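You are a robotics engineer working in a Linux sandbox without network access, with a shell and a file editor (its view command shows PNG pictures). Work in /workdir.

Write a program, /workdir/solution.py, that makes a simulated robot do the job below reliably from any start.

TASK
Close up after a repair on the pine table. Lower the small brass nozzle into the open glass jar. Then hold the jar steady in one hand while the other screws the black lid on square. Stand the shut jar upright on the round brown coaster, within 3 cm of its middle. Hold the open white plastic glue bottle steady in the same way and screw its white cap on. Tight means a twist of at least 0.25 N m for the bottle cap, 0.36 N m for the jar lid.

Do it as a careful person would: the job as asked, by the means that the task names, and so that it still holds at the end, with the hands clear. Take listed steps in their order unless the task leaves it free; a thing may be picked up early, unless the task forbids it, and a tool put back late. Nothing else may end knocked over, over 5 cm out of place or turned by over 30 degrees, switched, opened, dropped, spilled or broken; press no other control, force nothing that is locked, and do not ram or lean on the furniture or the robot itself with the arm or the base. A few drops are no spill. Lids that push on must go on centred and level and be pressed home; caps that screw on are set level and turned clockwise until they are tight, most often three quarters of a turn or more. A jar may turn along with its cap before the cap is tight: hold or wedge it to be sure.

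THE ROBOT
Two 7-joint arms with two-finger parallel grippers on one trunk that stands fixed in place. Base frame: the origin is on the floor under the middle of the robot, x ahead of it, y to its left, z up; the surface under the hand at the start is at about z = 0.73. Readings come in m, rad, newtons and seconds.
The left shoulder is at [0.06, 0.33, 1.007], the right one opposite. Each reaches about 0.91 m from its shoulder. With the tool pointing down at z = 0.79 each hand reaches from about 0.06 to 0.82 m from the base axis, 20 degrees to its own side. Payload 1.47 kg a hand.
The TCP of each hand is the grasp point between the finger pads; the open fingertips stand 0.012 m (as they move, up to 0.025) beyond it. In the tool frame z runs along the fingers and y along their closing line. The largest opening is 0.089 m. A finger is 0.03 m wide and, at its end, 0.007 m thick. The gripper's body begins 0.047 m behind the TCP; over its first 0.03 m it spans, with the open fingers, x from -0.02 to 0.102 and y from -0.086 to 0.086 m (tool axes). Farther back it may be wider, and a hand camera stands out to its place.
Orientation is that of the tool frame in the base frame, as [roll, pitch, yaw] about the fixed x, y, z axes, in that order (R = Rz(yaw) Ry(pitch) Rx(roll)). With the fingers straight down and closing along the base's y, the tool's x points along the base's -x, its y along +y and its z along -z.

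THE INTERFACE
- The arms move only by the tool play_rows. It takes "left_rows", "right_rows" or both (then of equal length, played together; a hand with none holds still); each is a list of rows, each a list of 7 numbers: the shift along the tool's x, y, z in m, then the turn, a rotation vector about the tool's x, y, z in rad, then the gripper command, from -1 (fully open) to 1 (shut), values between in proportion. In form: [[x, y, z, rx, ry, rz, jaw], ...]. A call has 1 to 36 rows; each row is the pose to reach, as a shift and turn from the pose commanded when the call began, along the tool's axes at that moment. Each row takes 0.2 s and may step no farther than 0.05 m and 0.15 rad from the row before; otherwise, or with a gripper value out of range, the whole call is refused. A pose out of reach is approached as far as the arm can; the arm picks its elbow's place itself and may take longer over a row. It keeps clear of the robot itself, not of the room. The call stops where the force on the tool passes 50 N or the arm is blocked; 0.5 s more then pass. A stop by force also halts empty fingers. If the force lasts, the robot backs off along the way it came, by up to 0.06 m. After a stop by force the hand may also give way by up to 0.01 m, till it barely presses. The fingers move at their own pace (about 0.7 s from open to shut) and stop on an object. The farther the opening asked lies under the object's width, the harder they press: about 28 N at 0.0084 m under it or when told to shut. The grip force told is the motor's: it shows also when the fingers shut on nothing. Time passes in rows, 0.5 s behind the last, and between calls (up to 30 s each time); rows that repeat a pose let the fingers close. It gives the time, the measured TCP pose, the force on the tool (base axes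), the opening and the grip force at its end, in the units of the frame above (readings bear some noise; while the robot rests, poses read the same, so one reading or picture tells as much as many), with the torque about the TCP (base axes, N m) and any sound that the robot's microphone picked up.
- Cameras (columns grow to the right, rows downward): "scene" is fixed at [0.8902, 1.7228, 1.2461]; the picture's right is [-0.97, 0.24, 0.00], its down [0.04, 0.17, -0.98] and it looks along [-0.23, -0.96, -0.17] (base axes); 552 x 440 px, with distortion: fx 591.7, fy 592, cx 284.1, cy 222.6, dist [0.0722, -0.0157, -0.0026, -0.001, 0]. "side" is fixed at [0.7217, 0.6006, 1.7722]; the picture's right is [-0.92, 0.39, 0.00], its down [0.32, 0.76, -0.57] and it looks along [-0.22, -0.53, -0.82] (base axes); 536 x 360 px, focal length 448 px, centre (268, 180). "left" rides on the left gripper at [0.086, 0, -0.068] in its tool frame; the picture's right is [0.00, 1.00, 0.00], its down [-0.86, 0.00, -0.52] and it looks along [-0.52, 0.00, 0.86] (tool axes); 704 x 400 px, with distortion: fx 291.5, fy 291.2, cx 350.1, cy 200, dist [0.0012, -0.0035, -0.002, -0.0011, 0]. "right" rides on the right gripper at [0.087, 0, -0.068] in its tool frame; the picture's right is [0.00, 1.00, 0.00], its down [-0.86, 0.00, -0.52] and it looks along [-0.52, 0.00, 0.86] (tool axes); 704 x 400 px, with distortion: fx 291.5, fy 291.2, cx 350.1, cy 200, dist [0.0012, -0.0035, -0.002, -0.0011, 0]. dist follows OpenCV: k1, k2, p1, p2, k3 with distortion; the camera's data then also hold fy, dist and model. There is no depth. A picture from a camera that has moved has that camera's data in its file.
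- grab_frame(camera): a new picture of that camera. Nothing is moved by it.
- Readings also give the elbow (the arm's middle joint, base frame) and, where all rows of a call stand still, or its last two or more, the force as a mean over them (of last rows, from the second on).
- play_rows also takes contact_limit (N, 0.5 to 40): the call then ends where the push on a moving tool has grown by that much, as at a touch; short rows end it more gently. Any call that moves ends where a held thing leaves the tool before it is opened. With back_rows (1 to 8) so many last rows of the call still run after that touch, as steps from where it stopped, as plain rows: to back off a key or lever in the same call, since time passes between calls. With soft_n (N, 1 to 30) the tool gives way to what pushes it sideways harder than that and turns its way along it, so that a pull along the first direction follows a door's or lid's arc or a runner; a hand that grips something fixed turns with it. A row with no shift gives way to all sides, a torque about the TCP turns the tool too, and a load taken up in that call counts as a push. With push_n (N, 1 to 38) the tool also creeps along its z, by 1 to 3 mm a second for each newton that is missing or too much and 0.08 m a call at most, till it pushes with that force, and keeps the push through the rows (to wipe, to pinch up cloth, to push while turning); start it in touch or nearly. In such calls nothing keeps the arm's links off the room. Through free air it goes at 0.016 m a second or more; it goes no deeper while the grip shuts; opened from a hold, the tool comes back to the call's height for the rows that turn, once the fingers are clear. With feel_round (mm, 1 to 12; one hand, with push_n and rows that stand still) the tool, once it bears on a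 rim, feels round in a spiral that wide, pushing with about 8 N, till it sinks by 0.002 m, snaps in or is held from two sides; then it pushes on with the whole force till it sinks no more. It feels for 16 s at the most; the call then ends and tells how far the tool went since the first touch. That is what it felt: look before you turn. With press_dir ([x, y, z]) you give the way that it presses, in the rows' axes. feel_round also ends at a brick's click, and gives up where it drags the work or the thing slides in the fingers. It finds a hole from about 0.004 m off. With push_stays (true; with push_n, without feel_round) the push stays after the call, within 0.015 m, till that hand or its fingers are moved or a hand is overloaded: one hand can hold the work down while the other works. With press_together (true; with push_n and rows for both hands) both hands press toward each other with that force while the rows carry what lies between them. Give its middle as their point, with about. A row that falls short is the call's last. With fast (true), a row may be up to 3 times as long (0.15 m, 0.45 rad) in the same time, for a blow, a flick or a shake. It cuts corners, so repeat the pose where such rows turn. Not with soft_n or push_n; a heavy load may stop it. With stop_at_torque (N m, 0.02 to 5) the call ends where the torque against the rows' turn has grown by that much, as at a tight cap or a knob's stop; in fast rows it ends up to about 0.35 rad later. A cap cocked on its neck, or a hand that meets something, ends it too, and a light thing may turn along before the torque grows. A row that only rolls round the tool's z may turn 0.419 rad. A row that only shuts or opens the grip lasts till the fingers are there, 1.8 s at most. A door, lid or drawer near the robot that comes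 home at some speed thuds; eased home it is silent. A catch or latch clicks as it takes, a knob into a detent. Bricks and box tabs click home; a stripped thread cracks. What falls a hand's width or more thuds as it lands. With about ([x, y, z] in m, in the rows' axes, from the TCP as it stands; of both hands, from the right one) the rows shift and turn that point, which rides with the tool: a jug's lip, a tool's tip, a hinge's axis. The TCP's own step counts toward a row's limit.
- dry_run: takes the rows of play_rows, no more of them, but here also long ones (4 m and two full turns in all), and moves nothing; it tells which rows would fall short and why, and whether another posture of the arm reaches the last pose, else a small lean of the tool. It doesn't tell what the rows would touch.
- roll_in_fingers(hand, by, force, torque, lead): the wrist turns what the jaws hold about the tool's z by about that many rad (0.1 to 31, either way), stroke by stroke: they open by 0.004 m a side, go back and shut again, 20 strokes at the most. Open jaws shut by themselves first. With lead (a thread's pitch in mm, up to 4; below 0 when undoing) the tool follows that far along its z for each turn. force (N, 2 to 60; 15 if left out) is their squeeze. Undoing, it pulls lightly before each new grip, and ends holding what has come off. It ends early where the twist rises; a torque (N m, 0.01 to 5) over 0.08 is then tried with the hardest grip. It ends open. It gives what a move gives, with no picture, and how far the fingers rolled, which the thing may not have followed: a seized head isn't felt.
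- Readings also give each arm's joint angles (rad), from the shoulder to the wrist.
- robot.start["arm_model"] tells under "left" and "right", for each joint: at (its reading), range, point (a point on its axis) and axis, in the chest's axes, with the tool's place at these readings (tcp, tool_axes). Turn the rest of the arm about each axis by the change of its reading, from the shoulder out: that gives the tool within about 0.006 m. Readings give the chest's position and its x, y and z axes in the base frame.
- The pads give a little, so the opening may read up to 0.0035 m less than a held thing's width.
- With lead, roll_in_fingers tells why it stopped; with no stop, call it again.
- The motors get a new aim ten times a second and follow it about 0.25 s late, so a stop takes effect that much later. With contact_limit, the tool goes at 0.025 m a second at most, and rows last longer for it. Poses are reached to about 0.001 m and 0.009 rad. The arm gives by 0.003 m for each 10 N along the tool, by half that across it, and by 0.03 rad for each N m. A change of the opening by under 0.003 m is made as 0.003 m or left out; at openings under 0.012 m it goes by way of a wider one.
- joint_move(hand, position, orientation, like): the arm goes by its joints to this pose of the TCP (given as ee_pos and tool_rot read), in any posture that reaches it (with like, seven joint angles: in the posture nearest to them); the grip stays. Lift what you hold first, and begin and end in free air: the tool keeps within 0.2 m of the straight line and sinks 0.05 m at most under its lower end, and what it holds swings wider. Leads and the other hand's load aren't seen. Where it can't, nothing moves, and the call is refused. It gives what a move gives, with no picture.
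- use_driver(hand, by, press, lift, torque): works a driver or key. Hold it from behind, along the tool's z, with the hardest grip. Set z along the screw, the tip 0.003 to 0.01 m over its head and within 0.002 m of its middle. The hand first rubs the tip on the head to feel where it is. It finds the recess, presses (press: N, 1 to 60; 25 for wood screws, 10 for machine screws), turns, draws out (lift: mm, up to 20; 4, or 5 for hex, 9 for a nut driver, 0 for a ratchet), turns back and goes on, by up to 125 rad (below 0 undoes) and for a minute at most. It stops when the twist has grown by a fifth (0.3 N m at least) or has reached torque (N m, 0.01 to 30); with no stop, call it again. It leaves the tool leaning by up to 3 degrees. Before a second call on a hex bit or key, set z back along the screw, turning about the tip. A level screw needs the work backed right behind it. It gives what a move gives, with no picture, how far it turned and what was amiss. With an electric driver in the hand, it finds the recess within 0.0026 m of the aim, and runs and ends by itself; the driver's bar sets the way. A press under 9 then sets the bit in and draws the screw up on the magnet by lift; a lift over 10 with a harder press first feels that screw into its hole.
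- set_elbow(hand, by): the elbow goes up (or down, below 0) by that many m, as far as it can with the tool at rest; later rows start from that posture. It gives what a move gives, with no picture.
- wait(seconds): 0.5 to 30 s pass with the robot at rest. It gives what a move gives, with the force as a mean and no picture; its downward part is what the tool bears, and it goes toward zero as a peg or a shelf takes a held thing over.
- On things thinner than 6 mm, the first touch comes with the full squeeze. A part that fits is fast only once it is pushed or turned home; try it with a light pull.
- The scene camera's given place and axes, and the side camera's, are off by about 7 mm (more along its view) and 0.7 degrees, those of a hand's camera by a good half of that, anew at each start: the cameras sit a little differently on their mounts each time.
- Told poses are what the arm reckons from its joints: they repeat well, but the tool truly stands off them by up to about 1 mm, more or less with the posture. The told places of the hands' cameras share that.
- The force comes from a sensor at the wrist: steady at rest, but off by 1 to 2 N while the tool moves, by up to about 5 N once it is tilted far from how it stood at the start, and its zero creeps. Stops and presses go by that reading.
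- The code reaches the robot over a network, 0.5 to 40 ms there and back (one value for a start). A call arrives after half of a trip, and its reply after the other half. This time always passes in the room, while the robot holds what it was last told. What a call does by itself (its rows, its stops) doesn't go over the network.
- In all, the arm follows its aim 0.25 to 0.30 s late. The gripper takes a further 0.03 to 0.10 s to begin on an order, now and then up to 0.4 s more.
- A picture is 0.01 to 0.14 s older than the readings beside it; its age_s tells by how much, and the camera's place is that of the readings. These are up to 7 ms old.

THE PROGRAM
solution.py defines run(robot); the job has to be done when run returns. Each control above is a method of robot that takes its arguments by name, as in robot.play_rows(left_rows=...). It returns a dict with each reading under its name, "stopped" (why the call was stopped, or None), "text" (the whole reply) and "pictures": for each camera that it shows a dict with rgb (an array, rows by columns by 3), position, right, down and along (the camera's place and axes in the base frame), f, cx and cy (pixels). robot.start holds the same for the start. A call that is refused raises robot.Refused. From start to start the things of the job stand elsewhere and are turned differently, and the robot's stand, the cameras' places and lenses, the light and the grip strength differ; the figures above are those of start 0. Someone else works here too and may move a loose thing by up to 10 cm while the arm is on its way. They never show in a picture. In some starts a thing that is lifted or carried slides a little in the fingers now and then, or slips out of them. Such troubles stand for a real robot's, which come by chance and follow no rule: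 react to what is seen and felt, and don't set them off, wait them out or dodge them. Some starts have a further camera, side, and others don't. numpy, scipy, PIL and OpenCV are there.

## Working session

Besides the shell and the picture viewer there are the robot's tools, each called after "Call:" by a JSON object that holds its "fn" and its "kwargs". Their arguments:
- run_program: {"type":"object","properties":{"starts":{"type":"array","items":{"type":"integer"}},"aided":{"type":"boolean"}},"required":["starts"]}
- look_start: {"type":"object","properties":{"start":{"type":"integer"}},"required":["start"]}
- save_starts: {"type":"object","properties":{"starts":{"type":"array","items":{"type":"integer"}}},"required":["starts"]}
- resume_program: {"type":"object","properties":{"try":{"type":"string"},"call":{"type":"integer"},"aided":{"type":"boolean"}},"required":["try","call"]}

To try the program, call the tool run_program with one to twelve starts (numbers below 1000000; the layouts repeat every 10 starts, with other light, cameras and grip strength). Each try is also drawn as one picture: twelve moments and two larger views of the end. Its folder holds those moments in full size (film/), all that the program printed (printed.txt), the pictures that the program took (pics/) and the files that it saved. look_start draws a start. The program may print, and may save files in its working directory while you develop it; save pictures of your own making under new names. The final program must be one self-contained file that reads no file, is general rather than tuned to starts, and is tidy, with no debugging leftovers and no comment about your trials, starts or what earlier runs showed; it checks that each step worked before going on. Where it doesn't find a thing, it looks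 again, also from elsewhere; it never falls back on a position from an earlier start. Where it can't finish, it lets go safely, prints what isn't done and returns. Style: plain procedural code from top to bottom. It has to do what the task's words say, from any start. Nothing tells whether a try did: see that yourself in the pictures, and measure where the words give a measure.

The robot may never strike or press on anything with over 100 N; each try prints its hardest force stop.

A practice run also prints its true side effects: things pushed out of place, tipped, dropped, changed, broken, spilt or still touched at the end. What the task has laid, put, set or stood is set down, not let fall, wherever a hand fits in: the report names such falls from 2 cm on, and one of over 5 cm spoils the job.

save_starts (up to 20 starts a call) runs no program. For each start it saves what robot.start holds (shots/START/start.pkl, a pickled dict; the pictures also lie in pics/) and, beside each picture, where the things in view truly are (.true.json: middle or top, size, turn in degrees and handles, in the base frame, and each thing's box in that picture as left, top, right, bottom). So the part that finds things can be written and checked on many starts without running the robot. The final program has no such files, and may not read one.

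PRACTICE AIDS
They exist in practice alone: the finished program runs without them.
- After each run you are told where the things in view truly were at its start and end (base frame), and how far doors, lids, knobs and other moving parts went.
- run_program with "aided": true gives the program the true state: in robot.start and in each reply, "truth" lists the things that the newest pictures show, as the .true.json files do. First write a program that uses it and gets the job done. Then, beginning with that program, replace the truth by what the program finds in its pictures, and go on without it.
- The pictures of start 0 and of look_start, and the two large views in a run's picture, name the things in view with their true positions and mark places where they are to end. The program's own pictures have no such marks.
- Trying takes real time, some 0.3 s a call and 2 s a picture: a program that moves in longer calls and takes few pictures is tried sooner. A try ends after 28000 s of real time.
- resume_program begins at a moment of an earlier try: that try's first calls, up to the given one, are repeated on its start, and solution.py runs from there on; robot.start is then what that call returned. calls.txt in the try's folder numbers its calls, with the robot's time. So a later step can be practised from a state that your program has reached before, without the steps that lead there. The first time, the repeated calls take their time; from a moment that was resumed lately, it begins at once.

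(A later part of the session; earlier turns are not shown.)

```bash
cd /workdir; cat src/1_head.py src/2_kin.py src/3_plan.py
```

```text
"""Close up after a repair: nozzle into the jar, lid on, jar onto the coaster, cap on the glue bottle.

The right hand holds a vessel from the side while the left hand screws from above.
Things are found with the hand cameras, and every arm movement is first checked against a model of
the robot, the room and the things. Lengths are in m, angles in rad, places in the base frame.
"""
import math
from types import SimpleNamespace

import cv2
import numpy as np
from scipy.optimize import least_squares
from scipy.spatial.transform import Rotation

TABLE = 0.73
UP = np.array([0.0, 0.0, 1.0])
HANDS = ("left", "right")
OTHER = {"left": "right", "right": "left"}
FULL_OPENING = 0.089
HEADINGS = np.radians(np.arange(0, 360, 15))

# The outline of each thing as upright cylinders: (radius, top above its foot).
SHAPES = {
    "nozzle": [(0.012, 0.013), (0.007, 0.042)],
    "lying nozzle": [(0.022, 0.022)],
    "jar": [(0.033, 0.080), (0.028, 0.101)],
    "shut jar": [(0.033, 0.080), (0.029, 0.104)],
    "lid": [(0.028, 0.015)],
    "bottle": [(0.026, 0.118), (0.019, 0.141)],
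    "shut bottle": [(0.026, 0.118), (0.019, 0.145)],
    "cap": [(0.0185, 0.016)],
    "coaster": [(0.065, 0.008)],
}

# How wide each thing is where it is gripped, and how high the fingertips stay when it is taken from above.
WIDTHS = {"nozzle": 0.014, "jar": 0.066, "lid": 0.056, "bottle": 0.052, "cap": 0.037}
PINCH_HEIGHTS = {"nozzle": 0.022, "lid": 0.002, "cap": 0.002}
# For each vessel: its closure, the heights of its rim, of its thread's start and of the hands that may hold it,
# the twist that is asked for and the twist that is aimed at (N m).
VESSELS = {
    "jar": SimpleNamespace(closure="lid", rim=0.098, seat=0.089, holds=(0.059,), asked=0.36, twist=0.48),
    "bottle": SimpleNamespace(closure="cap", rim=0.138, seat=0.129, holds=(0.062, 0.080), asked=0.25, twist=0.35),
}

# The right arm at zero joint angles as capsules, from its shoulder: (link, one end, other end, radius).
LINK_CAPSULES = [
    (0, (0, 0, -0.25), (0, 0, -0.10), 0.052),
    (1, (0, 0, -0.10), (0, 0, 0), 0.050),
    (1, (0, -0.015, 0), (0, 0.03, 0), 0.052),
    (2, (0, 0.03, 0), (0, 0.082, 0), 0.050),
    (2, (0, 0.082, 0), (0, 0.072, 0.09), 0.046),
    (2, (0, 0.072, 0.09), (0, 0, 0.15), 0.046),
    (2, (0, 0, 0.13), (0, 0, 0.19), 0.048),
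    (3, (0, 0, 0.19), (0, 0, 0.25), 0.048),
    (3, (0, 0.01, 0.25), (0.0525, 0.025, 0.293), 0.049),
    (3, (0.0525, 0.025, 0.293), (0.0525, -0.02, 0.293), 0.049),
    (4, (0.0525, -0.02, 0.293), (0.0525, -0.08, 0.293), 0.047),
    (4, (0.0525, -0.08, 0.293), (-0.02, -0.06, 0.36), 0.044),
    (4, (-0.02, -0.06, 0.36), (-0.025, 0, 0.38), 0.044),
    (4, (-0.025, 0, 0.38), (-0.025, 0, 0.46), 0.043),
    (5, (-0.025, 0, 0.46), (-0.025, 0, 0.49), 0.042),
    (5, (-0.025, 0, 0.49), (-0.025, -0.07, 0.56), 0.030),
    (5, (-0.025, -0.072, 0.56), (-0.025, -0.068, 0.6355), 0.034),
    (6, (-0.025, -0.04, 0.6355), (-0.025, 0.022, 0.6355), 0.042),
    (6, (-0.025, 0, 0.6355), (-0.101, 0, 0.6355), 0.041),
    (6, (-0.101, 0, 0.6355), (-0.101, 0, 0.73), 0.040),
]
LINK_MARGIN = 0.008

# One half of the gripper's body, its camera and its side box as balls in the tool frame: (x, y, z, radius).
HAND_BALLS = [
    (-0.008, 0.014, -0.062, 0.016), (-0.008, 0.039, -0.062, 0.016),
    (0.017, 0.014, -0.062, 0.016), (0.017, 0.039, -0.062, 0.016),
    (0.004, 0.010, -0.088, 0.031), (0.004, 0.026, -0.088, 0.030),
    (0.001, 0.019, -0.115, 0.035), (0.0, 0.012, -0.142, 0.039),
    (-0.049, 0.009, -0.090, 0.010), (-0.049, 0.009, -0.114, 0.010), (-0.038, 0.008, -0.093, 0.012),
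    (0.094, 0.005, -0.083, 0.018), (0.070, 0.0, -0.103, 0.009), (0.052, 0.0, -0.115, 0.009),
]
GRIPPER, FINGER, LOAD = 7, 8, 9


class Setback(Exception):
    """A step did not work, and may be tried again."""


# ---------------------------------------------------------------- kinematics

def turn_z(angle):
    c, s = math.cos(angle), math.sin(angle)
    return np.array([[c, -s, 0], [s, c, 0], [0, 0, 1]])


def tool_frame(heading, lean=0.0):
    """Fingers down, with the camera on the side away from the heading, then leant toward the heading."""
    return turn_z(heading) @ Rotation.from_rotvec([0, -lean, 0]).as_matrix() @ np.diag([-1.0, 1.0, -1.0])


def side_frame(heading, dip):
    """Fingers along the heading and a little downward, with the camera on top."""
    return tool_frame(heading + math.pi, dip - math.pi / 2)


def on_table(xy, height=0.0):
    return np.array([xy[0], xy[1], TABLE + height])


def fingertip(opening):
    """How far the fingertips stand beyond the TCP; they swing forward as they close."""
    return math.sqrt(0.055 ** 2 - (opening / 2 - 0.009) ** 2) - 0.030


def link_frames(arm, joints):
    """For each set of joint angles, how each link is turned and shifted from where it is at zero angles."""
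    joints = np.atleast_2d(joints)
    turns, shifts = [np.tile(np.eye(3), (len(joints), 1, 1))], [np.zeros((len(joints), 3))]
    for axis, point, angle in zip(arm.axes, arm.points, joints.T):
        step = Rotation.from_rotvec(angle[:, None] * axis).as_matrix()
        shifts.append(shifts[-1] + (turns[-1] @ (point - step @ point)[..., None])[..., 0])
        turns.append(turns[-1] @ step)
    return np.stack(turns, 1), np.stack(shifts, 1)


def carried(turns, shifts, points):
    return (turns @ points[..., None])[..., 0] + shifts


def make_arm(start, hand):
    model, chest = start["arm_model"][hand], np.array(start["chest position"])
    axes = np.array(model["axis"]) / np.linalg.norm(model["axis"], axis=1, keepdims=True)
    told = SimpleNamespace(axes=axes, points=model["point"] + chest)
    (turns,), (shifts,) = link_frames(told, -np.array(model["at"]))
    arm = SimpleNamespace(axes=carried(turns[:7], 0, axes), points=carried(turns[:7], shifts[:7], told.points),
                          tcp=turns[7] @ (model["tcp"] + chest) + shifts[7], limits=np.array(model["range"]).T,
                          tool=Rotation.from_matrix(turns[7] @ np.array(model["tool_axes"]).T).as_matrix())
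    mirror = np.array([1, 1 if hand == "right" else -1, 1])
    balls = np.array([[*(centre * mirror + arm.points[0]), radius + LINK_MARGIN, link]
                      for link, a, b, radius in LINK_CAPSULES
                      for centre in np.linspace(a, b, int(math.dist(a, b) / 0.04) + 2)])
    arm.centres, arm.radii, arm.links = balls[:, :3], balls[:, 3], balls[:, 4].astype(int)
    return arm


def forward(arm, joints):
    """The TCP's places, the tool's frames and the Jacobians."""
    turns, shifts = link_frames(arm, joints)
    tcp = turns[:, 7] @ arm.tcp + shifts[:, 7]
    axes = carried(turns[:, :7], 0, arm.axes)
    levers = tcp[:, None] - carried(turns[:, :7], shifts[:, :7], arm.points)
    return tcp, turns[:, 7] @ arm.tool, np.concatenate([np.cross(axes, levers), axes], 2).transpose(0, 2, 1)


def inverse(arm, places, frames, seeds, steps=30):
    """Joint angles for each pose, reached from its seed by least joint motion, and which of them are good."""
    joints = np.atleast_2d(seeds).astype(float)
    for _ in range(steps):
        tcp, tool, jacobian = forward(arm, joints)
        twist = Rotation.from_matrix(frames @ tool.transpose(0, 2, 1)).as_rotvec()
        error = np.concatenate([places - tcp, twist], 1)
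        if np.abs(error).max() < 2e-5:
            break
        across = jacobian.transpose(0, 2, 1)
        change = (across @ np.linalg.solve(jacobian @ across + 1e-4 * np.eye(6), error[..., None]))[..., 0]
        change *= 0.4 / np.maximum(0.4, np.abs(change).max(1, keepdims=True))
        joints = np.clip(joints + change, *arm.limits)
    return joints, np.abs(error).max(1) < 5e-4


def follow(arm, joints, places, frames):
    """The joint angles along straight moves to the given poses, as play_rows would make them, and how far each goes well."""
    tcp, tool, _ = forward(arm, joints)
    twist = Rotation.from_matrix(frames @ tool.transpose(0, 2, 1)).as_rotvec()
    count = math.ceil(max(np.linalg.norm(places - tcp, axis=1).max() / 0.03, np.linalg.norm(twist, axis=1).max() / 0.2, 1))
    track, good = [np.atleast_2d(joints)], [np.ones(len(tcp), bool)]
    for part in np.arange(1, count + 1) / count:
        frame = Rotation.from_rotvec(part * twist).as_matrix() @ tool
        step, reached = inverse(arm, tcp + part * (places - tcp), frame, track[-1], 6)
        good.append(good[-1] & reached & (np.abs(step - track[-1]).max(1) < 0.4))
        track.append(step)
    return np.stack(track[1:], 1), np.stack(good[1:], 1)


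def strain(arm, joints):
    """A cost that grows near joint limits and near singular postures."""
    spare = np.minimum(joints - arm.limits[0], arm.limits[1] - joints).min(1)
    weakest = np.linalg.svd(forward(arm, joints)[2], compute_uv=False)[:, -1]
    return 6 * np.maximum(0, 0.4 - spare) + 30 * np.maximum(0, 0.09 - weakest) + 100 * (spare < 0.08)


# ---------------------------------------------------------------- clearance

def hand_balls(opening, load):
    """The gripper at this opening, and what it carries, in the tool frame: (x, y, z, radius, part)."""
    pad, tip = opening / 2, fingertip(opening)
    joint = np.array([0, pad + 0.012, tip - 0.044, 0.008])
    knuckle = np.array([0, 0.049 + 0.37 * opening, -0.041 - 0.27 * opening, 0.008])
    finger = [(x, pad + 0.004, tip - 0.004, 0.004) for x in (-0.012, 0, 0.012)]
    finger += [(x, pad + 0.006, tip - back, 0.007) for x in (-0.009, 0.009) for back in (0.016, 0.030)]
    finger += [joint + (x, 0, 0, 0) for x in (-0.007, 0.007)]
    finger += [joint + part * (knuckle - joint) for part in (0.35, 0.7, 1)] + [(knuckle + (0, 0.05, -0.08, 0.008)) / 2]
    half = np.array([[*ball, GRIPPER] for ball in HAND_BALLS] + [[*ball, FINGER] for ball in finger])
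    return np.concatenate([half, half * (1, -1, 1, 1, 1), load])


def robot_balls(cell, hand, joints, opening=None, load=None):
    """Centres, radii and part numbers of the balls that stand for one arm."""
    arm = cell.arms[hand]
    tool = hand_balls(cell.now[hand + "_opening"] if opening is None else opening,
                      cell.loads[hand] if load is None else load)
    turns, shifts = link_frames(arm, joints)
    links = np.concatenate([arm.links, np.full(len(tool), 7)])
    rest = np.concatenate([arm.centres, tool[:, :3] @ arm.tool.T + arm.tcp])
    return (carried(turns[:, links], shifts[:, links], rest), np.concatenate([arm.radii, tool[:, 3]]),
            np.concatenate([arm.links, tool[:, 4].astype(int)]))


def outside(offsets):
    """The signed distance to a box, from the distances beyond each of its pairs of faces."""
    return np.linalg.norm(np.maximum(offsets, 0), axis=-1) + np.minimum(offsets.max(-1), 0)


def ball_gaps(centres, radii, others, other_radii):
    squares = ((centres ** 2).sum(-1)[..., None] + (others ** 2).sum(-1)[..., None, :]
               - 2 * centres @ np.swapaxes(others, -1, -2))
    return (np.sqrt(np.maximum(squares, 0)) - other_radii).min(-1) - radii


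def clearance(cell, hand, joints, opening=None, load=None, target=None, partner=None):
    """The smallest gap between the arm and anything else, for each posture.

    With a target, that thing is left out, and the fingers and the load may come down to the table.
    The partner is the other arm's balls; where it is left out, that arm is taken as it stands.
    """
    centres, radii, parts = robot_balls(cell, hand, joints, opening, load)
    if partner is None:
        partner = robot_balls(cell, OTHER[hand], joints_of(cell, OTHER[hand]))
    gaps = np.where(parts > 1, centres[..., 2] - TABLE, 1.0)
    if target:
        gaps = gaps + 0.05 * (parts >= FINGER)
    for middle, axes, half in cell.room.boxes:
        gaps = np.minimum(gaps, np.where(parts > 1, outside(np.abs((centres - middle) @ axes) - half), 1.0))
    for name, thing in cell.things.items():
        if name != target:
            across = np.linalg.norm(centres[..., :2] - thing.foot[:2], axis=-1)
            for radius, top in SHAPES[thing.kind]:
                gaps = np.minimum(gaps, outside(np.stack([across - radius, centres[..., 2] - thing.foot[2] - top], -1)))
    gaps = (gaps - radii).min(1)
    for outer, inner in ((parts >= GRIPPER, parts <= 4), ((parts == 5) | (parts == 6), parts <= 2)):
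        own = ball_gaps(centres[:, outer], radii[outer], centres[:, inner], radii[inner])
        gaps = np.minimum(gaps, own.min(1) + LINK_MARGIN)
    mine, theirs = (parts < LOAD if target else parts >= 0), (partner[2] < LOAD if target else partner[2] >= 0)
    return np.minimum(gaps, ball_gaps(centres[:, mine], radii[mine], partner[0][0, theirs], partner[1][theirs]).min(1))


def joints_of(cell, hand):
    return np.array(cell.now[hand + "_joint angles"])


# ---------------------------------------------------------------- planning

LEVERS = np.array([0.7, 0.7, 0.5, 0.55, 0.27, 0.27, 0.11])
WORK_GAP = 0.003
TRAVEL_GAP = 0.02
TRAVEL_HEIGHT = 0.15
NO_LOAD = np.zeros((0, 5))
NO_PARTNER = (np.array([[[0.0, 0.0, -5.0]]]), np.zeros(1), np.zeros(1, int))


def postures(cell, hand, poses, approach=(), like=None, tries=600, **scene):
    """Clear postures for the given poses (place, frame, cost), the best first; those like the given one are favoured.

    The approach lists straight steps back from the pose, each as (against the fingers' direction, upward).
    Each option holds the places and the joint angles at the pose and after each of these steps.
    """
    arm, like = cell.arms[hand], joints_of(cell, hand) if like is None else like
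    places, frames, costs = (np.array(column) for column in zip(*poses))
    index = np.arange(max(tries, 5 * len(poses))) % len(poses)
    seeds = np.where(cell.random.random((len(index), 1)) < 0.3, like + cell.random.normal(0, 0.6, (len(index), 7)),
                     0.8 * cell.random.uniform(*arm.limits, (len(index), 7)))
    seeds[:len(poses)] = like
    joints, good = inverse(arm, places[index], frames[index], np.clip(seeds, *arm.limits))
    good &= strain(arm, joints) < 50
    if not good.any():
        return []
    joints, index = joints[good, None], index[good]
    stops, gaps = places[index, None], clearance(cell, hand, joints[:, 0], **scene)
    for back, rise in approach:
        if gaps.max() <= WORK_GAP:
            return []
        joints, index, stops, gaps = (column[gaps > WORK_GAP] for column in (joints, index, stops, gaps))
        goal = stops[:, -1] - back * frames[index, :, 2] * (1, 1, 0) + rise * UP
        track, good = follow(arm, joints[:, -1], goal, frames[index])
        gaps = np.minimum(gaps, clearance(cell, hand, track.reshape(-1, 7), **scene).reshape(len(track), -1).min(1))
        gaps[~good[:, -1] | (strain(arm, track[:, -1]) > 50)] = 0
        joints, stops = np.concatenate([joints, track[:, -1:]], 1), np.concatenate([stops, goal[:, None]], 1)
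    total = (costs[index] + (strain(arm, joints[:, 0]) + strain(arm, joints[:, -1])) / 2
             + 150 * np.maximum(0, 0.018 - gaps) + swing(joints[:, -1], like) / 2)
    options = []
    for k in np.argsort(total):
        if gaps[k] > WORK_GAP and all(o.index != index[k] or swing(o.joints[0], joints[k, 0]) > 0.3 for o in options):
            options.append(SimpleNamespace(hand=hand, index=index[k], frame=frames[index[k]], stops=stops[k],
                                           joints=joints[k], cost=total[k]))
    return options


def swing(a, b):
    """How far two postures lie apart."""
    return np.linalg.norm((a - b) * LEVERS ** 0.5, axis=-1)


def at_ease(cell, hand):
    """The arm's posture at the start, with the wrist rolled as it is now."""
    return np.append(cell.robot.start[hand + "_joint angles"][:6], joints_of(cell, hand)[6])


def without(cell, name):
    """The cell as it would be with a thing taken off the table."""
    return SimpleNamespace(**{**vars(cell), "things": {key: thing for key, thing in cell.things.items() if key != name}})


def footing(cell, places):
    """How far inside the table's edges, and away from the laptop and the lamp's corner, these places lie."""
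    inside, *beside = (outside(np.abs((places - middle) @ axes)[..., :2] - half[:2])
                       for middle, axes, half in (cell.room.table, cell.room.laptop, cell.room.corner))
    return np.minimum(-inside, np.minimum(*beside))


def between(a, b, step=0.02):
    """Postures from a to b, so close that no part of the arm moves farther than the step between two."""
    return np.linspace(a, b, math.ceil(np.abs(b - a) @ LEVERS / step) + 2)


def free_route(cell, hand, goal, rounds):
    """Postures to pass on a way through free air, well above the things; None where none is found."""
    arm, start = cell.arms[hand], joints_of(cell, hand)
    partner = robot_balls(cell, OTHER[hand], joints_of(cell, OTHER[hand]))

    def measure(joints):
        centres, radii, parts = robot_balls(cell, hand, joints)
        height = (centres[..., 2] - radii)[:, parts > 2].min(1) - TABLE
        return np.stack([clearance(cell, hand, joints, partner=partner) - TRAVEL_GAP, (height - TRAVEL_HEIGHT) / 4], 1)

    ends = np.array([start, goal])
    slack = np.minimum(measure(ends), 0) - 0.002

    def clear(a, b):
        path = between(a, b)
        away = np.abs(path[:, None] - ends) @ LEVERS
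        needed = np.minimum((slack + 0.01 * np.maximum(0, away - 0.3)[..., None]).min(1), 0)
        return all((measure(path[part]) >= needed[part]).all() for part in (slice(None, None, 6), slice(None)))

    def branch(tree, k):
        return [tree[k][0]] + (branch(tree, tree[k][1]) if k else [])

    route, trees = [start, goal] if clear(start, goal) else None, ([(start, 0)], [(goal, 0)])
    for count in range(0 if route else rounds):
        mine, theirs = trees[count % 2], trees[1 - count % 2]
        aim = np.clip(start + cell.random.random() * (goal - start) + cell.random.normal(0, 0.3 + count / rounds, 7),
                      arm.limits[0] + 0.1, arm.limits[1] - 0.1)
        near = int(np.argmin([np.abs(node - aim) @ LEVERS for node, _ in mine]))
        aim = mine[near][0] + (aim - mine[near][0]) * min(1, 0.7 / (np.abs(aim - mine[near][0]) @ LEVERS))
        if clear(mine[near][0], aim):
            mine.append((aim, near))
            far = int(np.argmin([np.abs(node - aim) @ LEVERS for node, _ in theirs]))
            if clear(aim, theirs[far][0]):
                route = branch(mine, len(mine) - 1)[::-1] + branch(theirs, far)
                route = route[::-1] if count % 2 else route
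                break
    if route is None:
        return None
    short = [0]
    while short[-1] < len(route) - 1:
        short.append(next((k for k in range(len(route) - 1, short[-1] + 1, -1) if clear(route[short[-1]], route[k])),
                          short[-1] + 1))
    return [stop for a, b in zip(short, short[1:]) for stop in split_swing(arm, route[a], route[b])]


def split_swing(arm, a, b):
    """Cuts a joint move into pieces whose tool paths joint_move accepts."""
    tcp = forward(arm, np.linspace(a, b, 15))[0]
    swing = np.linalg.norm(tcp - np.linspace(tcp[0], tcp[-1], 15), axis=1).max()
    if swing < 0.12 and tcp[:, 2].min() > min(tcp[0, 2], tcp[-1, 2]) - 0.03:
        return [b]
    return split_swing(arm, a, (a + b) / 2) + split_swing(arm, (a + b) / 2, b)


def carry_route(cell, hand, start, goal, load, opening, rounds):
    """Postures that carry a load over the bare table without tipping it more than need be; None where none is found."""
    arm, middle = cell.arms[hand], load[:, :3].mean(0)
    tcp, tool, _ = forward(arm, np.array([start, goal]))
    first, last = tcp + tool @ middle
    upward = tool.transpose(0, 2, 1) @ UP
    corners = (first + last) / 2 + np.linspace(0, 0.2, 400)[:, None] * cell.random.normal(0, 1, (400, 3))
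    corners[:, 2] = max(first[2], last[2])
    ways = np.concatenate([np.linspace(first, corners, 15, axis=1), np.linspace(corners, last, 15, axis=1)], 1)
    lengths = np.linalg.norm(np.diff(ways, axis=1), axis=2).sum(1)
    ranked = corners[np.argsort(lengths + 30 * np.maximum(0, 0.06 - footing(cell, ways)).mean(1))]
    for count in range(rounds):
        corner = ranked[cell.random.integers(1 + 3 * count)]
        legs = np.array([math.dist(first, corner), math.dist(corner, last)]) + 1e-6
        pieces = math.ceil(max(legs.sum() / 0.1, np.abs(goal - start).max() / 0.4, 1))
        part = np.linspace(0, 1, pieces + 1)[:, None]
        places = np.hstack([np.interp(part, [0, legs[0] / legs.sum(), 1], axis) for axis in zip(first, corner, last)])
        seeds = start + part * (goal - start) + np.sin(math.pi * part) * cell.random.normal(0, 0.06 * min(count, 6), 7)
        frames = forward(arm, seeds)[1]
        tipped = carried(frames, 0, upward[0] + part * (upward[1] - upward[0]))
        axes = np.cross(tipped, UP)
        sines = np.linalg.norm(axes, axis=1, keepdims=True) + 1e-9
        frames = Rotation.from_rotvec(axes / sines * np.arctan2(sines, tipped[:, 2:])).as_matrix() @ frames
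        stops, good = inverse(arm, places - frames @ middle, frames, np.clip(seeds, *arm.limits), 12)
        if not good.all() or np.abs(np.diff(stops, axis=0)).max() > 0.7 or strain(arm, stops[1:]).max() > 50:
            continue
        path = np.concatenate([between(a, b) for a, b in zip(stops, stops[1:])])
        tcp, tool, _ = forward(arm, path)
        gaps = clearance(cell, hand, path, load=load, opening=opening)
        tilts = np.arccos(np.clip(tool @ upward[0] @ UP, -1, 1))
        sag = min(first[2], last[2]) - (tcp + tool @ middle)[:, 2].min()
        if tilts.max() < tilts[-1] + 0.1 and sag < 0.01 and gaps.min() > min(0.012, gaps[0], gaps[-1]) - 0.002:
            return list(stops[1:])
    return None
```

```bash
cd /workdir; cat src/4_move.py src/5_see.py
```

```text
# ---------------------------------------------------------------- moving

def note(cell, reply):
    cell.now.update(reply)
    return reply


def pose_of(cell, hand):
    return np.array(cell.now[hand + "_ee_pos"]), Rotation.from_euler("xyz", cell.now[hand + "_tool_rot"]).as_matrix()


def check_load(cell, hand):
    name = cell.held[hand]
    if name and (cell.now[hand + "_opening"] < WIDTHS[name] / 2 or "left the tool" in (cell.now["stopped"] or "")):
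        cell.held[hand], cell.loads[hand] = None, NO_LOAD
        raise Setback(f"the {name} slipped out of the {hand} hand")


def play(cell, hand, steps, **options):
    """Plays rows (shift and turn in the tool's axes) with the grip as it is."""
    jaw = float(np.clip(1 - 2 * cell.grips[hand] / FULL_OPENING, -1, 1))
    rows = [[*map(float, step), jaw] for step in steps]
    reply = note(cell, cell.robot.play_rows(**{hand + "_rows": rows}, **options))
    check_load(cell, hand)
    return reply


def set_grip(cell, hand, opening):
    """Asks for an opening, waits for the fingers and returns the opening that they have."""
    cell.grips[hand] = opening
    for _ in range(3):
        reply = play(cell, hand, np.zeros((3, 6)))
        over = reply[hand + "_opening"] - opening
        if not reply["stopped"] and (abs(over) < 0.002 or (over > 0 and reply[hand + "_gripper_force"] > 15)):
            break
    return reply[hand + "_opening"]


def slide(cell, hand, place, frame=None, step=0.025, **options):
    """Moves the tool straight to a pose; returns why it was stopped, or None."""
    here, tool = pose_of(cell, hand)
    twist = np.zeros(3) if frame is None else Rotation.from_matrix(tool.T @ frame).as_rotvec()
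    change = np.concatenate([tool.T @ (place - here), twist])
    count = min(36, math.ceil(max(np.linalg.norm(change[:3]) / step, np.linalg.norm(twist) / 0.12, 1)))
    return play(cell, hand, np.arange(1, count + 1)[:, None] / count * change, **options)["stopped"]


def slide_to(cell, hand, place, frame=None, **options):
    """A straight move that has to arrive."""
    stopped = slide(cell, hand, place, frame, **options)
    short = math.dist(pose_of(cell, hand)[0], place)
    if stopped or short > 0.004:
        raise Setback(f"the {hand} hand stayed {short:.3f} m short of its aim ({stopped or 'no stop was told'})")


def settle(cell, hand, place, frame):
    """Takes out what is left of the pose's error."""
    for _ in range(3):
        here, tool = pose_of(cell, hand)
        if math.dist(here, place) < 0.0004 and Rotation.from_matrix(tool.T @ frame).magnitude() < 0.005:
            return
        slide_to(cell, hand, place, frame)


def touch_down(cell, hand, place, frame, beyond=0.0):
    """Goes down to a place, or so far beyond, unless the tool touches first; returns how far above the place it ends."""
    above = pose_of(cell, hand)[0][2] - place[2]
    for _ in range(4):
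        before = above
        stopped = above > 0.015 and slide(cell, hand, place + 0.01 * UP, frame, step=0.005, contact_limit=5)
        stopped = stopped or slide(cell, hand, place - beyond * UP, frame, step=0.002, contact_limit=4)
        above = pose_of(cell, hand)[0][2] - place[2]
        if not stopped or above < 0.002 or before - above < 0.0015:
            break
    return above


def lift_clear(cell, hand):
    """Takes a low hand straight up, or up and toward its shoulder where that leaves more room."""
    arm, (here, tool) = cell.arms[hand], pose_of(cell, hand)
    if here[2] < TABLE + 0.135 or clearance(cell, hand, joints_of(cell, hand))[0] < 0:
        inward = (arm.points[0] - here) * (1, 1, 0) / np.linalg.norm((arm.points[0] - here)[:2])
        goals = on_table(here, max(0.19, here[2] - TABLE + 0.03)) + np.array([0, 0.02, -0.02, 0.05])[:, None] * inward
        track, good = follow(arm, np.tile(joints_of(cell, hand), (4, 1)), goals, np.tile(tool, (4, 1, 1)))
        gaps = clearance(cell, hand, track.reshape(-1, 7)).reshape(4, -1)
        slide(cell, hand, goals[np.argmax(np.minimum(gaps, 0.003).mean(1) + good[:, -1] - 1e-4 * np.arange(4))],
              contact_limit=15)


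def pass_through(cell, hand, route):
    """Goes through the postures; False where the robot refuses one or takes another in its place."""
    for joints in route:
        (tcp,), (tool,), _ = forward(cell.arms[hand], joints)
        try:
            reply = note(cell, cell.robot.joint_move(hand=hand, position=tcp.tolist(), like=joints.tolist(),
                                                     orientation=Rotation.from_matrix(tool).as_euler("xyz").tolist()))
        except cell.robot.Refused:
            return False
        check_load(cell, hand)
        if reply["stopped"]:
            raise Setback(f"the {hand} arm was stopped on its way ({reply['stopped']})")
        if np.abs(joints_of(cell, hand) - joints).max() > 0.25:
            return False
    return True


def travel(cell, options, detour=True):
    """Goes to the outer end of the best option that has a route, if need be by way of parking; returns that option."""
    if not options:
        raise Setback("no clear posture was found")
    hand = options[0].hand
    for option in options[:3] if cell.held[hand] else []:
        route = carry_route(cell, hand, joints_of(cell, hand), option.joints[-1], cell.loads[hand],
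                            cell.now[hand + "_opening"], 12)
        if route and pass_through(cell, hand, route):
            return option
    lift_clear(cell, hand)
    for rounds, count in ((0, 1), (40, 4), (250, 3)):
        for option in options[:count]:
            route = free_route(cell, hand, option.joints[-1], rounds)
            if route and pass_through(cell, hand, route):
                return option
    if not detour:
        raise Setback(f"no clear way was found for the {hand} arm")
    park(cell, hand)
    return travel(cell, options, detour=False)


def park(cell, hand):
    """Takes the hand out of the other's way, up on its own side."""
    side = 1 if hand == "left" else -1
    if cell.parked[hand] is not None and np.abs(cell.parked[hand] - joints_of(cell, hand)).max() < 0.02:
        return
    poses = [(on_table((x, side * y), 0.31), tool_frame(heading), 8 * (0.45 - y) + 5 * (x - 0.3))
             for x in (0.3, 0.38) for y in (0.45, 0.38, 0.31, 0.24) for heading in HEADINGS[::3]]
    travel(cell, postures(cell, hand, poses, like=at_ease(cell, hand), tries=300), detour=False)
    cell.parked[hand] = joints_of(cell, hand)


# ---------------------------------------------------------------- finding things in pictures

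RED, PALE, WOOD, NAVY, BRASS = range(5)
ALL_ROUND, FAR_SIDE, NEAR_SIDE, BELOW = (-2, 2), (0.2, 2), (-2, -0.2), (-2, 0.3)
DOUBT = 0.3  # a score counts this share of unseen edges against a find
SURE = 0.42


def rings(*profile):
    """Points on upright circles, each given as (radius, height)."""
    return np.array([turn_z(heading) @ (radius, 0, height) for radius, height in profile for heading in HEADINGS])


def corners(half):
    return np.array([(x, y, z) for x in (-1, 1) for y in (-1, 1) for z in (-1, 1)]) * half


def laid_down(points):
    """Points of the standing nozzle as they are when it lies with its tip along x."""
    return Rotation.from_rotvec([0, 1.76, 0]).apply(points - 0.021 * UP) + 0.009 * UP


def edge(points, colour, contrast, count=32, side=ALL_ROUND, line=False):
    """The outline of a convex part, with this much more of a colour inside than outside.

    The side picks a stretch of it by how far it faces away from the camera; a line differs from both its sides.
    """
    return SimpleNamespace(points=points, colour=colour, contrast=contrast, count=count, side=side, line=line)


STEM, HEXAGON = rings((0.0078, 0.015), (0.0078, 0.032), (0.003, 0.042)), rings((0.0105, 0), (0.0105, 0.012))
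LID_DISC = rings((0.0277, -0.001), (0.0277, 0.014))
BOTTLE_BODY = rings((0.026, 0.003), (0.026, 0.108), (0.018, 0.120))
COASTER_SLAB = corners((0.048, 0.048, 0.004)) + 0.004 * UP
TABLE_HALF, LAPTOP_HALF = np.array([0.365, 0.45, 0]), np.array([0.128, 0.183, 0.008])
EDGES = {
    "jar": [edge(rings((0.0257, 0.082)), RED, -0.3, 36, line=True)],
    "shut jar": [edge(rings((0.028, 0.087), (0.028, 0.102)), RED, -0.6)],
    "lid": [edge(LID_DISC, RED, -0.8), edge(LID_DISC, WOOD, -0.25, 16)],
    "bottle": [edge(rings((0.015, 0.138)), PALE, -0.8, 32, NEAR_SIDE), edge(rings((0.015, 0.121)), RED, -0.4, 24, FAR_SIDE),
               edge(rings((0.016, 0.138)), WOOD, -0.15, 24, FAR_SIDE), edge(BOTTLE_BODY, WOOD, -0.15, 28, BELOW)],
    "shut bottle": [edge(rings((0.0185, 0.142)), WOOD, -0.15, 24, FAR_SIDE), edge(BOTTLE_BODY, WOOD, -0.15, 32, BELOW)],
    "cap": [edge(rings((0.0185, 0), (0.0185, 0.017)), PALE, 0.8)],
    "nozzle": [edge(STEM, NAVY, 0.2, 20), edge(HEXAGON, BRASS, 0.05, 8)],
    "lying nozzle": [edge(laid_down(STEM), NAVY, 0.2, 20), edge(laid_down(HEXAGON), BRASS, 0.05, 8)],
    "coaster": [edge(COASTER_SLAB, WOOD, -0.25), edge(COASTER_SLAB, RED, -0.2, 12)],
    "table": [edge(corners(TABLE_HALF), WOOD, 0.3, 160)],
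    "laptop": [edge(corners(LAPTOP_HALF) + 0.008 * UP, WOOD, -0.4, 80)],
}
# The turns that are tried first for things that are not round.
TURNS = {"lying nozzle": HEADINGS[::2], "coaster": HEADINGS[:6], "table": np.arange(-5, 6) * 0.04, "laptop": np.arange(-5, 6) * 0.08}


def pixels(view, points):
    """Columns, rows and depths of points in a view."""
    x, y, depth = np.moveaxis((points - view.place) @ view.axes.T, -1, 0)
    scale = 1 / np.maximum(depth, 0.005)
    return view.focal[0] * x * scale + view.middle[0], view.focal[1] * y * scale + view.middle[1], depth


def robot_parts(cell, camera):
    """The parts of the robot that a camera may see, each as balls (centres, radii)."""
    found = []
    for hand in HANDS:
        (centres,), radii, parts = robot_balls(cell, hand, joints_of(cell, hand))
        here, tool = pose_of(cell, hand)
        groups = parts + 10 * ((parts == FINGER) & ((centres - here) @ tool[:, 1] > 0))
        found += [(centres[groups == group], radii[groups == group])
                  for group in set(groups) - ({5, 6, GRIPPER} if hand == camera else set())]
    return found


def make_view(cell, camera, picture):
    """A picture free of distortion, as colour planes, with its camera's pose and with where the robot was."""
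    focal, middle = (picture["f"], picture.get("fy", picture["f"])), (picture["cx"], picture["cy"])
    lens = np.array([[focal[0], 0, middle[0]], [0, focal[1], middle[1]], [0, 0, 1]])
    rgb = cv2.undistort(picture["rgb"].astype(np.float32) + 6, lens, np.array(picture.get("dist", np.zeros(5)), float))
    red, green, blue = np.moveaxis(np.log(np.where(rgb < 5.5, np.nan, rgb)), -1, 0)
    planes = [red, blue - np.maximum(red - blue, 0), red - blue, np.maximum(blue - red - 0.25, 0),
              np.maximum(np.minimum(green - red + 0.22, green - blue - 0.15), 0)]
    told = np.array(picture["position"]), np.array([picture[axis] for axis in ("right", "down", "along")])
    view = SimpleNamespace(camera=camera, planes=planes, focal=focal, middle=middle, told=told, robot=robot_parts(cell, camera))
    aim(view, cell.eyes[camera].error if camera in HANDS else np.zeros(6))
    return view


def aim(view, error):
    """Sets a view's place and axes from the told ones and from how the camera sits on its mount."""
    place, axes = view.told
    view.place, view.axes = place + error[:3] @ axes, Rotation.from_rotvec(error[3:]).as_matrix() @ axes


def take_view(cell, camera):
    return make_view(cell, camera, cell.robot.grab_frame(camera=camera)["pictures"][camera])


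def level_of(kind):
    """The height of the edge by which a thing is best known."""
    return EDGES[kind][0].points[:, 2].mean()


def uncluttered(view, kind, clutter=()):
    """The view with blanks for the clutter's convex parts, and for the robot where it may hide this kind of thing."""
    level, hidden = TABLE + level_of(kind), np.zeros_like(view.planes[0])
    balls = [(centres[:, None] + (radii[:, None, None] + 0.003) * rings((1, 0)) @ view.axes)[centres[:, 2] + radii > level]
             for centres, radii in view.robot]
    for points in balls + list(clutter):
        columns, rows, depths = pixels(view, points.reshape(-1, 3))
        if (depths > 0.01).sum() > 2:
            flat = np.stack([columns, rows], 1)[depths > 0.01]
            cv2.fillConvexPoly(hidden, cv2.convexHull(flat.round().astype(np.int32)), np.nan)
    return SimpleNamespace(**{**vars(view), "planes": [plane + hidden for plane in view.planes]})


def outline(part, turn, sight):
    """Evenly spaced points on a part's outline as seen along a line of sight, and their outward directions."""
    points, across = part.points @ turn_z(turn).T, np.cross(sight + (1e-6, 0, 0), UP)
    flat = np.array([across, np.cross(across, sight)])
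    flat /= np.linalg.norm(flat, axis=1, keepdims=True)
    hull = cv2.convexHull((1000 * points @ flat.T).astype(np.float32), returnPoints=False)[:, 0]
    loop = points[np.append(hull, hull[0])]
    runs = np.diff(loop, axis=0) @ flat.T
    lengths = np.linalg.norm(runs, axis=1)
    marks = np.interp((np.arange(part.count) + 0.5) / part.count, np.append(0, np.cumsum(lengths)) / lengths.sum(),
                      np.arange(len(loop)))
    k = marks.astype(int)
    normals = runs[k, ::-1] * (1, -1) / lengths[k, None]
    keep = (part.side[0] <= normals[:, 1]) & (normals[:, 1] <= part.side[1])
    return (loop[k] + (marks - k)[:, None] * (loop[k + 1] - loop[k]))[keep], normals[keep] @ flat


def agreement(view, kind, turn, feet, gap):
    """For places close together: how well the view shows a thing's edges there, and what share of them is in sight."""
    middle, total, seen, count = feet.mean(0), np.zeros(len(feet)), np.zeros(len(feet)), 0
    for part in EDGES[kind]:
        sight = middle + part.points.mean(0) - view.place
        points, normals = outline(part, turn, sight)
        reach = max(gap, 1.3 * np.linalg.norm(sight) / view.focal[0])
        ways = (-reach - 0.002, reach + 0.002, -0.4 * gap, 0.4 * gap) if part.line else (-reach, reach)
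        probes = np.concatenate([points + way * normals for way in ways])
        x, y, depth = (np.add.outer(a, b, dtype=np.float32) for a, b in zip(view.axes @ (feet - view.place).T, view.axes @ probes.T))
        depth = np.maximum(depth, 0.005)
        values = cv2.remap(view.planes[part.colour], x / depth * view.focal[0] + view.middle[0],
                           y / depth * view.focal[1] + view.middle[1], cv2.INTER_LINEAR, borderValue=np.nan)
        inner, outer, *line = np.split(values / part.contrast, len(ways), axis=1)
        fits = np.tanh(np.maximum(*line) - np.maximum(inner, outer) if line else inner - outer)
        total, seen, count = total + np.nansum(fits, 1), seen + np.isfinite(fits).sum(1), count + len(points)
    return total / count, seen / count


def best_places(views, kind, centre, reach, step, turns, gap, allowed=None):
    """Yields the places on a grid, with their turns, that suit the views best; the views may disagree by a step."""
    ticks = np.arange(-round(reach / step), round(reach / step) + 1) * step
    feet = centre + np.stack(np.meshgrid(ticks, ticks, [0]), -1)[:, :, 0]
    usable = np.ones(feet.shape[:2], bool) if allowed is None else allowed(feet)
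    bands = [slice(band[0], band[-1] + 1) for band in np.array_split(np.arange(len(ticks)), math.ceil(reach / 0.05))]
    tiles = [(a, b) for a in bands for b in bands if usable[a, b].any()]
    sums = np.zeros((len(turns), 2, *usable.shape))
    for view in views:
        columns, rows, depths = pixels(view, feet)
        near = (depths > 0) & (np.abs(columns / view.middle[0] - 1) < 1.3) & (np.abs(rows / view.middle[1] - 1) < 1.8)
        for k, turn in enumerate(turns):
            maps = np.zeros_like(sums[k])
            for a, b in (tile for tile in tiles if near[tile].any() or kind == "table"):
                maps[:, a, b] = np.reshape(agreement(view, kind, turn, feet[a, b].reshape(-1, 3), gap), maps[:, a, b].shape)
            sums[k] += [cv2.dilate(plane, None) for plane in maps] if len(views) > 1 else maps
    scores = np.where(usable, sums[:, 0] / (sums[:, 1] + DOUBT), -1)
    while True:
        k, a, b = np.unravel_index(np.argmax(scores), scores.shape)
        away = np.linalg.norm(feet - feet[a, b], axis=2)
        crest = np.maximum(0, scores[k] - scores[k, a, b] + 0.08) * (away < 7.5 * step)
        yield SimpleNamespace(kind=kind, foot=np.tensordot(crest, feet) / crest.sum(), turn=turns[k],
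                              score=scores[k, a, b], share=sums[k, 1, a, b])
        scores[:, away < 0.03] = -1


def sharpen(views, found, step):
    """Narrows down a place that was found on a grid with this step; the score is that of the first narrowing."""
    spread = np.diff(TURNS[found.kind][:2])[0] * np.linspace(-2, 2, 5) if found.kind in TURNS else np.zeros(1)
    fits = [found]
    for shrink in (3, 10):
        fits.append(next(best_places(views, found.kind, fits[-1].foot, 7 * step / shrink, step / shrink,
                                     fits[-1].turn + spread / shrink, 2 * step / shrink + 0.0007)))
    return SimpleNamespace(**{**vars(fits[1]), "foot": fits[2].foot, "turn": fits[2].turn})


def confirm(views, found, step):
    """A place measured in each view by itself, with the views' findings pooled."""
    fits = [sharpen([view], found, step) for view in views]
    weights = np.array([max(fit.score, 0) ** 3 * fit.share for fit in fits]) + 1e-9
    share = sum(fit.share for fit in fits)
    return SimpleNamespace(kind=found.kind, foot=np.average([fit.foot for fit in fits], 0, weights), share=share,
                           turn=fits[np.argmax(weights)].turn,
                           score=sum(fit.score * (fit.share + DOUBT) for fit in fits) / (share + DOUBT))


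def find(cell, views, kinds, centre, reach):
    """The likeliest place of a thing on the table within reach of a centre, as one of these kinds, with its score."""
    middle, axes, half = cell.room.screen
    clutter = [thing.foot + rings(*[(radius + 0.002, height) for radius, top in SHAPES[thing.kind] for height in (0, top)])
               for name, thing in cell.things.items() if name not in (kinds[0].split()[-1], "coaster")]
    views = [uncluttered(view, kinds[0], clutter + [middle + corners(half) @ axes.T]) for view in views]
    step = {"jar": 0.003, "coaster": 0.007}.get(kinds[0], 0.004)
    hints = best_places(views, kinds[0], centre, reach, step, TURNS.get(kinds[0], [0]), step, lambda feet: footing(cell, feet) > 0)
    hints = [next(hints) for _ in range(3 if reach > 0.03 else 1)]
    hints = [hint for hint in hints if hint.score >= hints[0].score - 0.2]
    hints += [next(best_places(views, kind, hint.foot, 0.028, step, TURNS.get(kind, [0]), step)) for hint in hints for kind in kinds[1:]]
    return max((confirm(views, hint, step) for hint in hints), key=lambda found: found.score)
```

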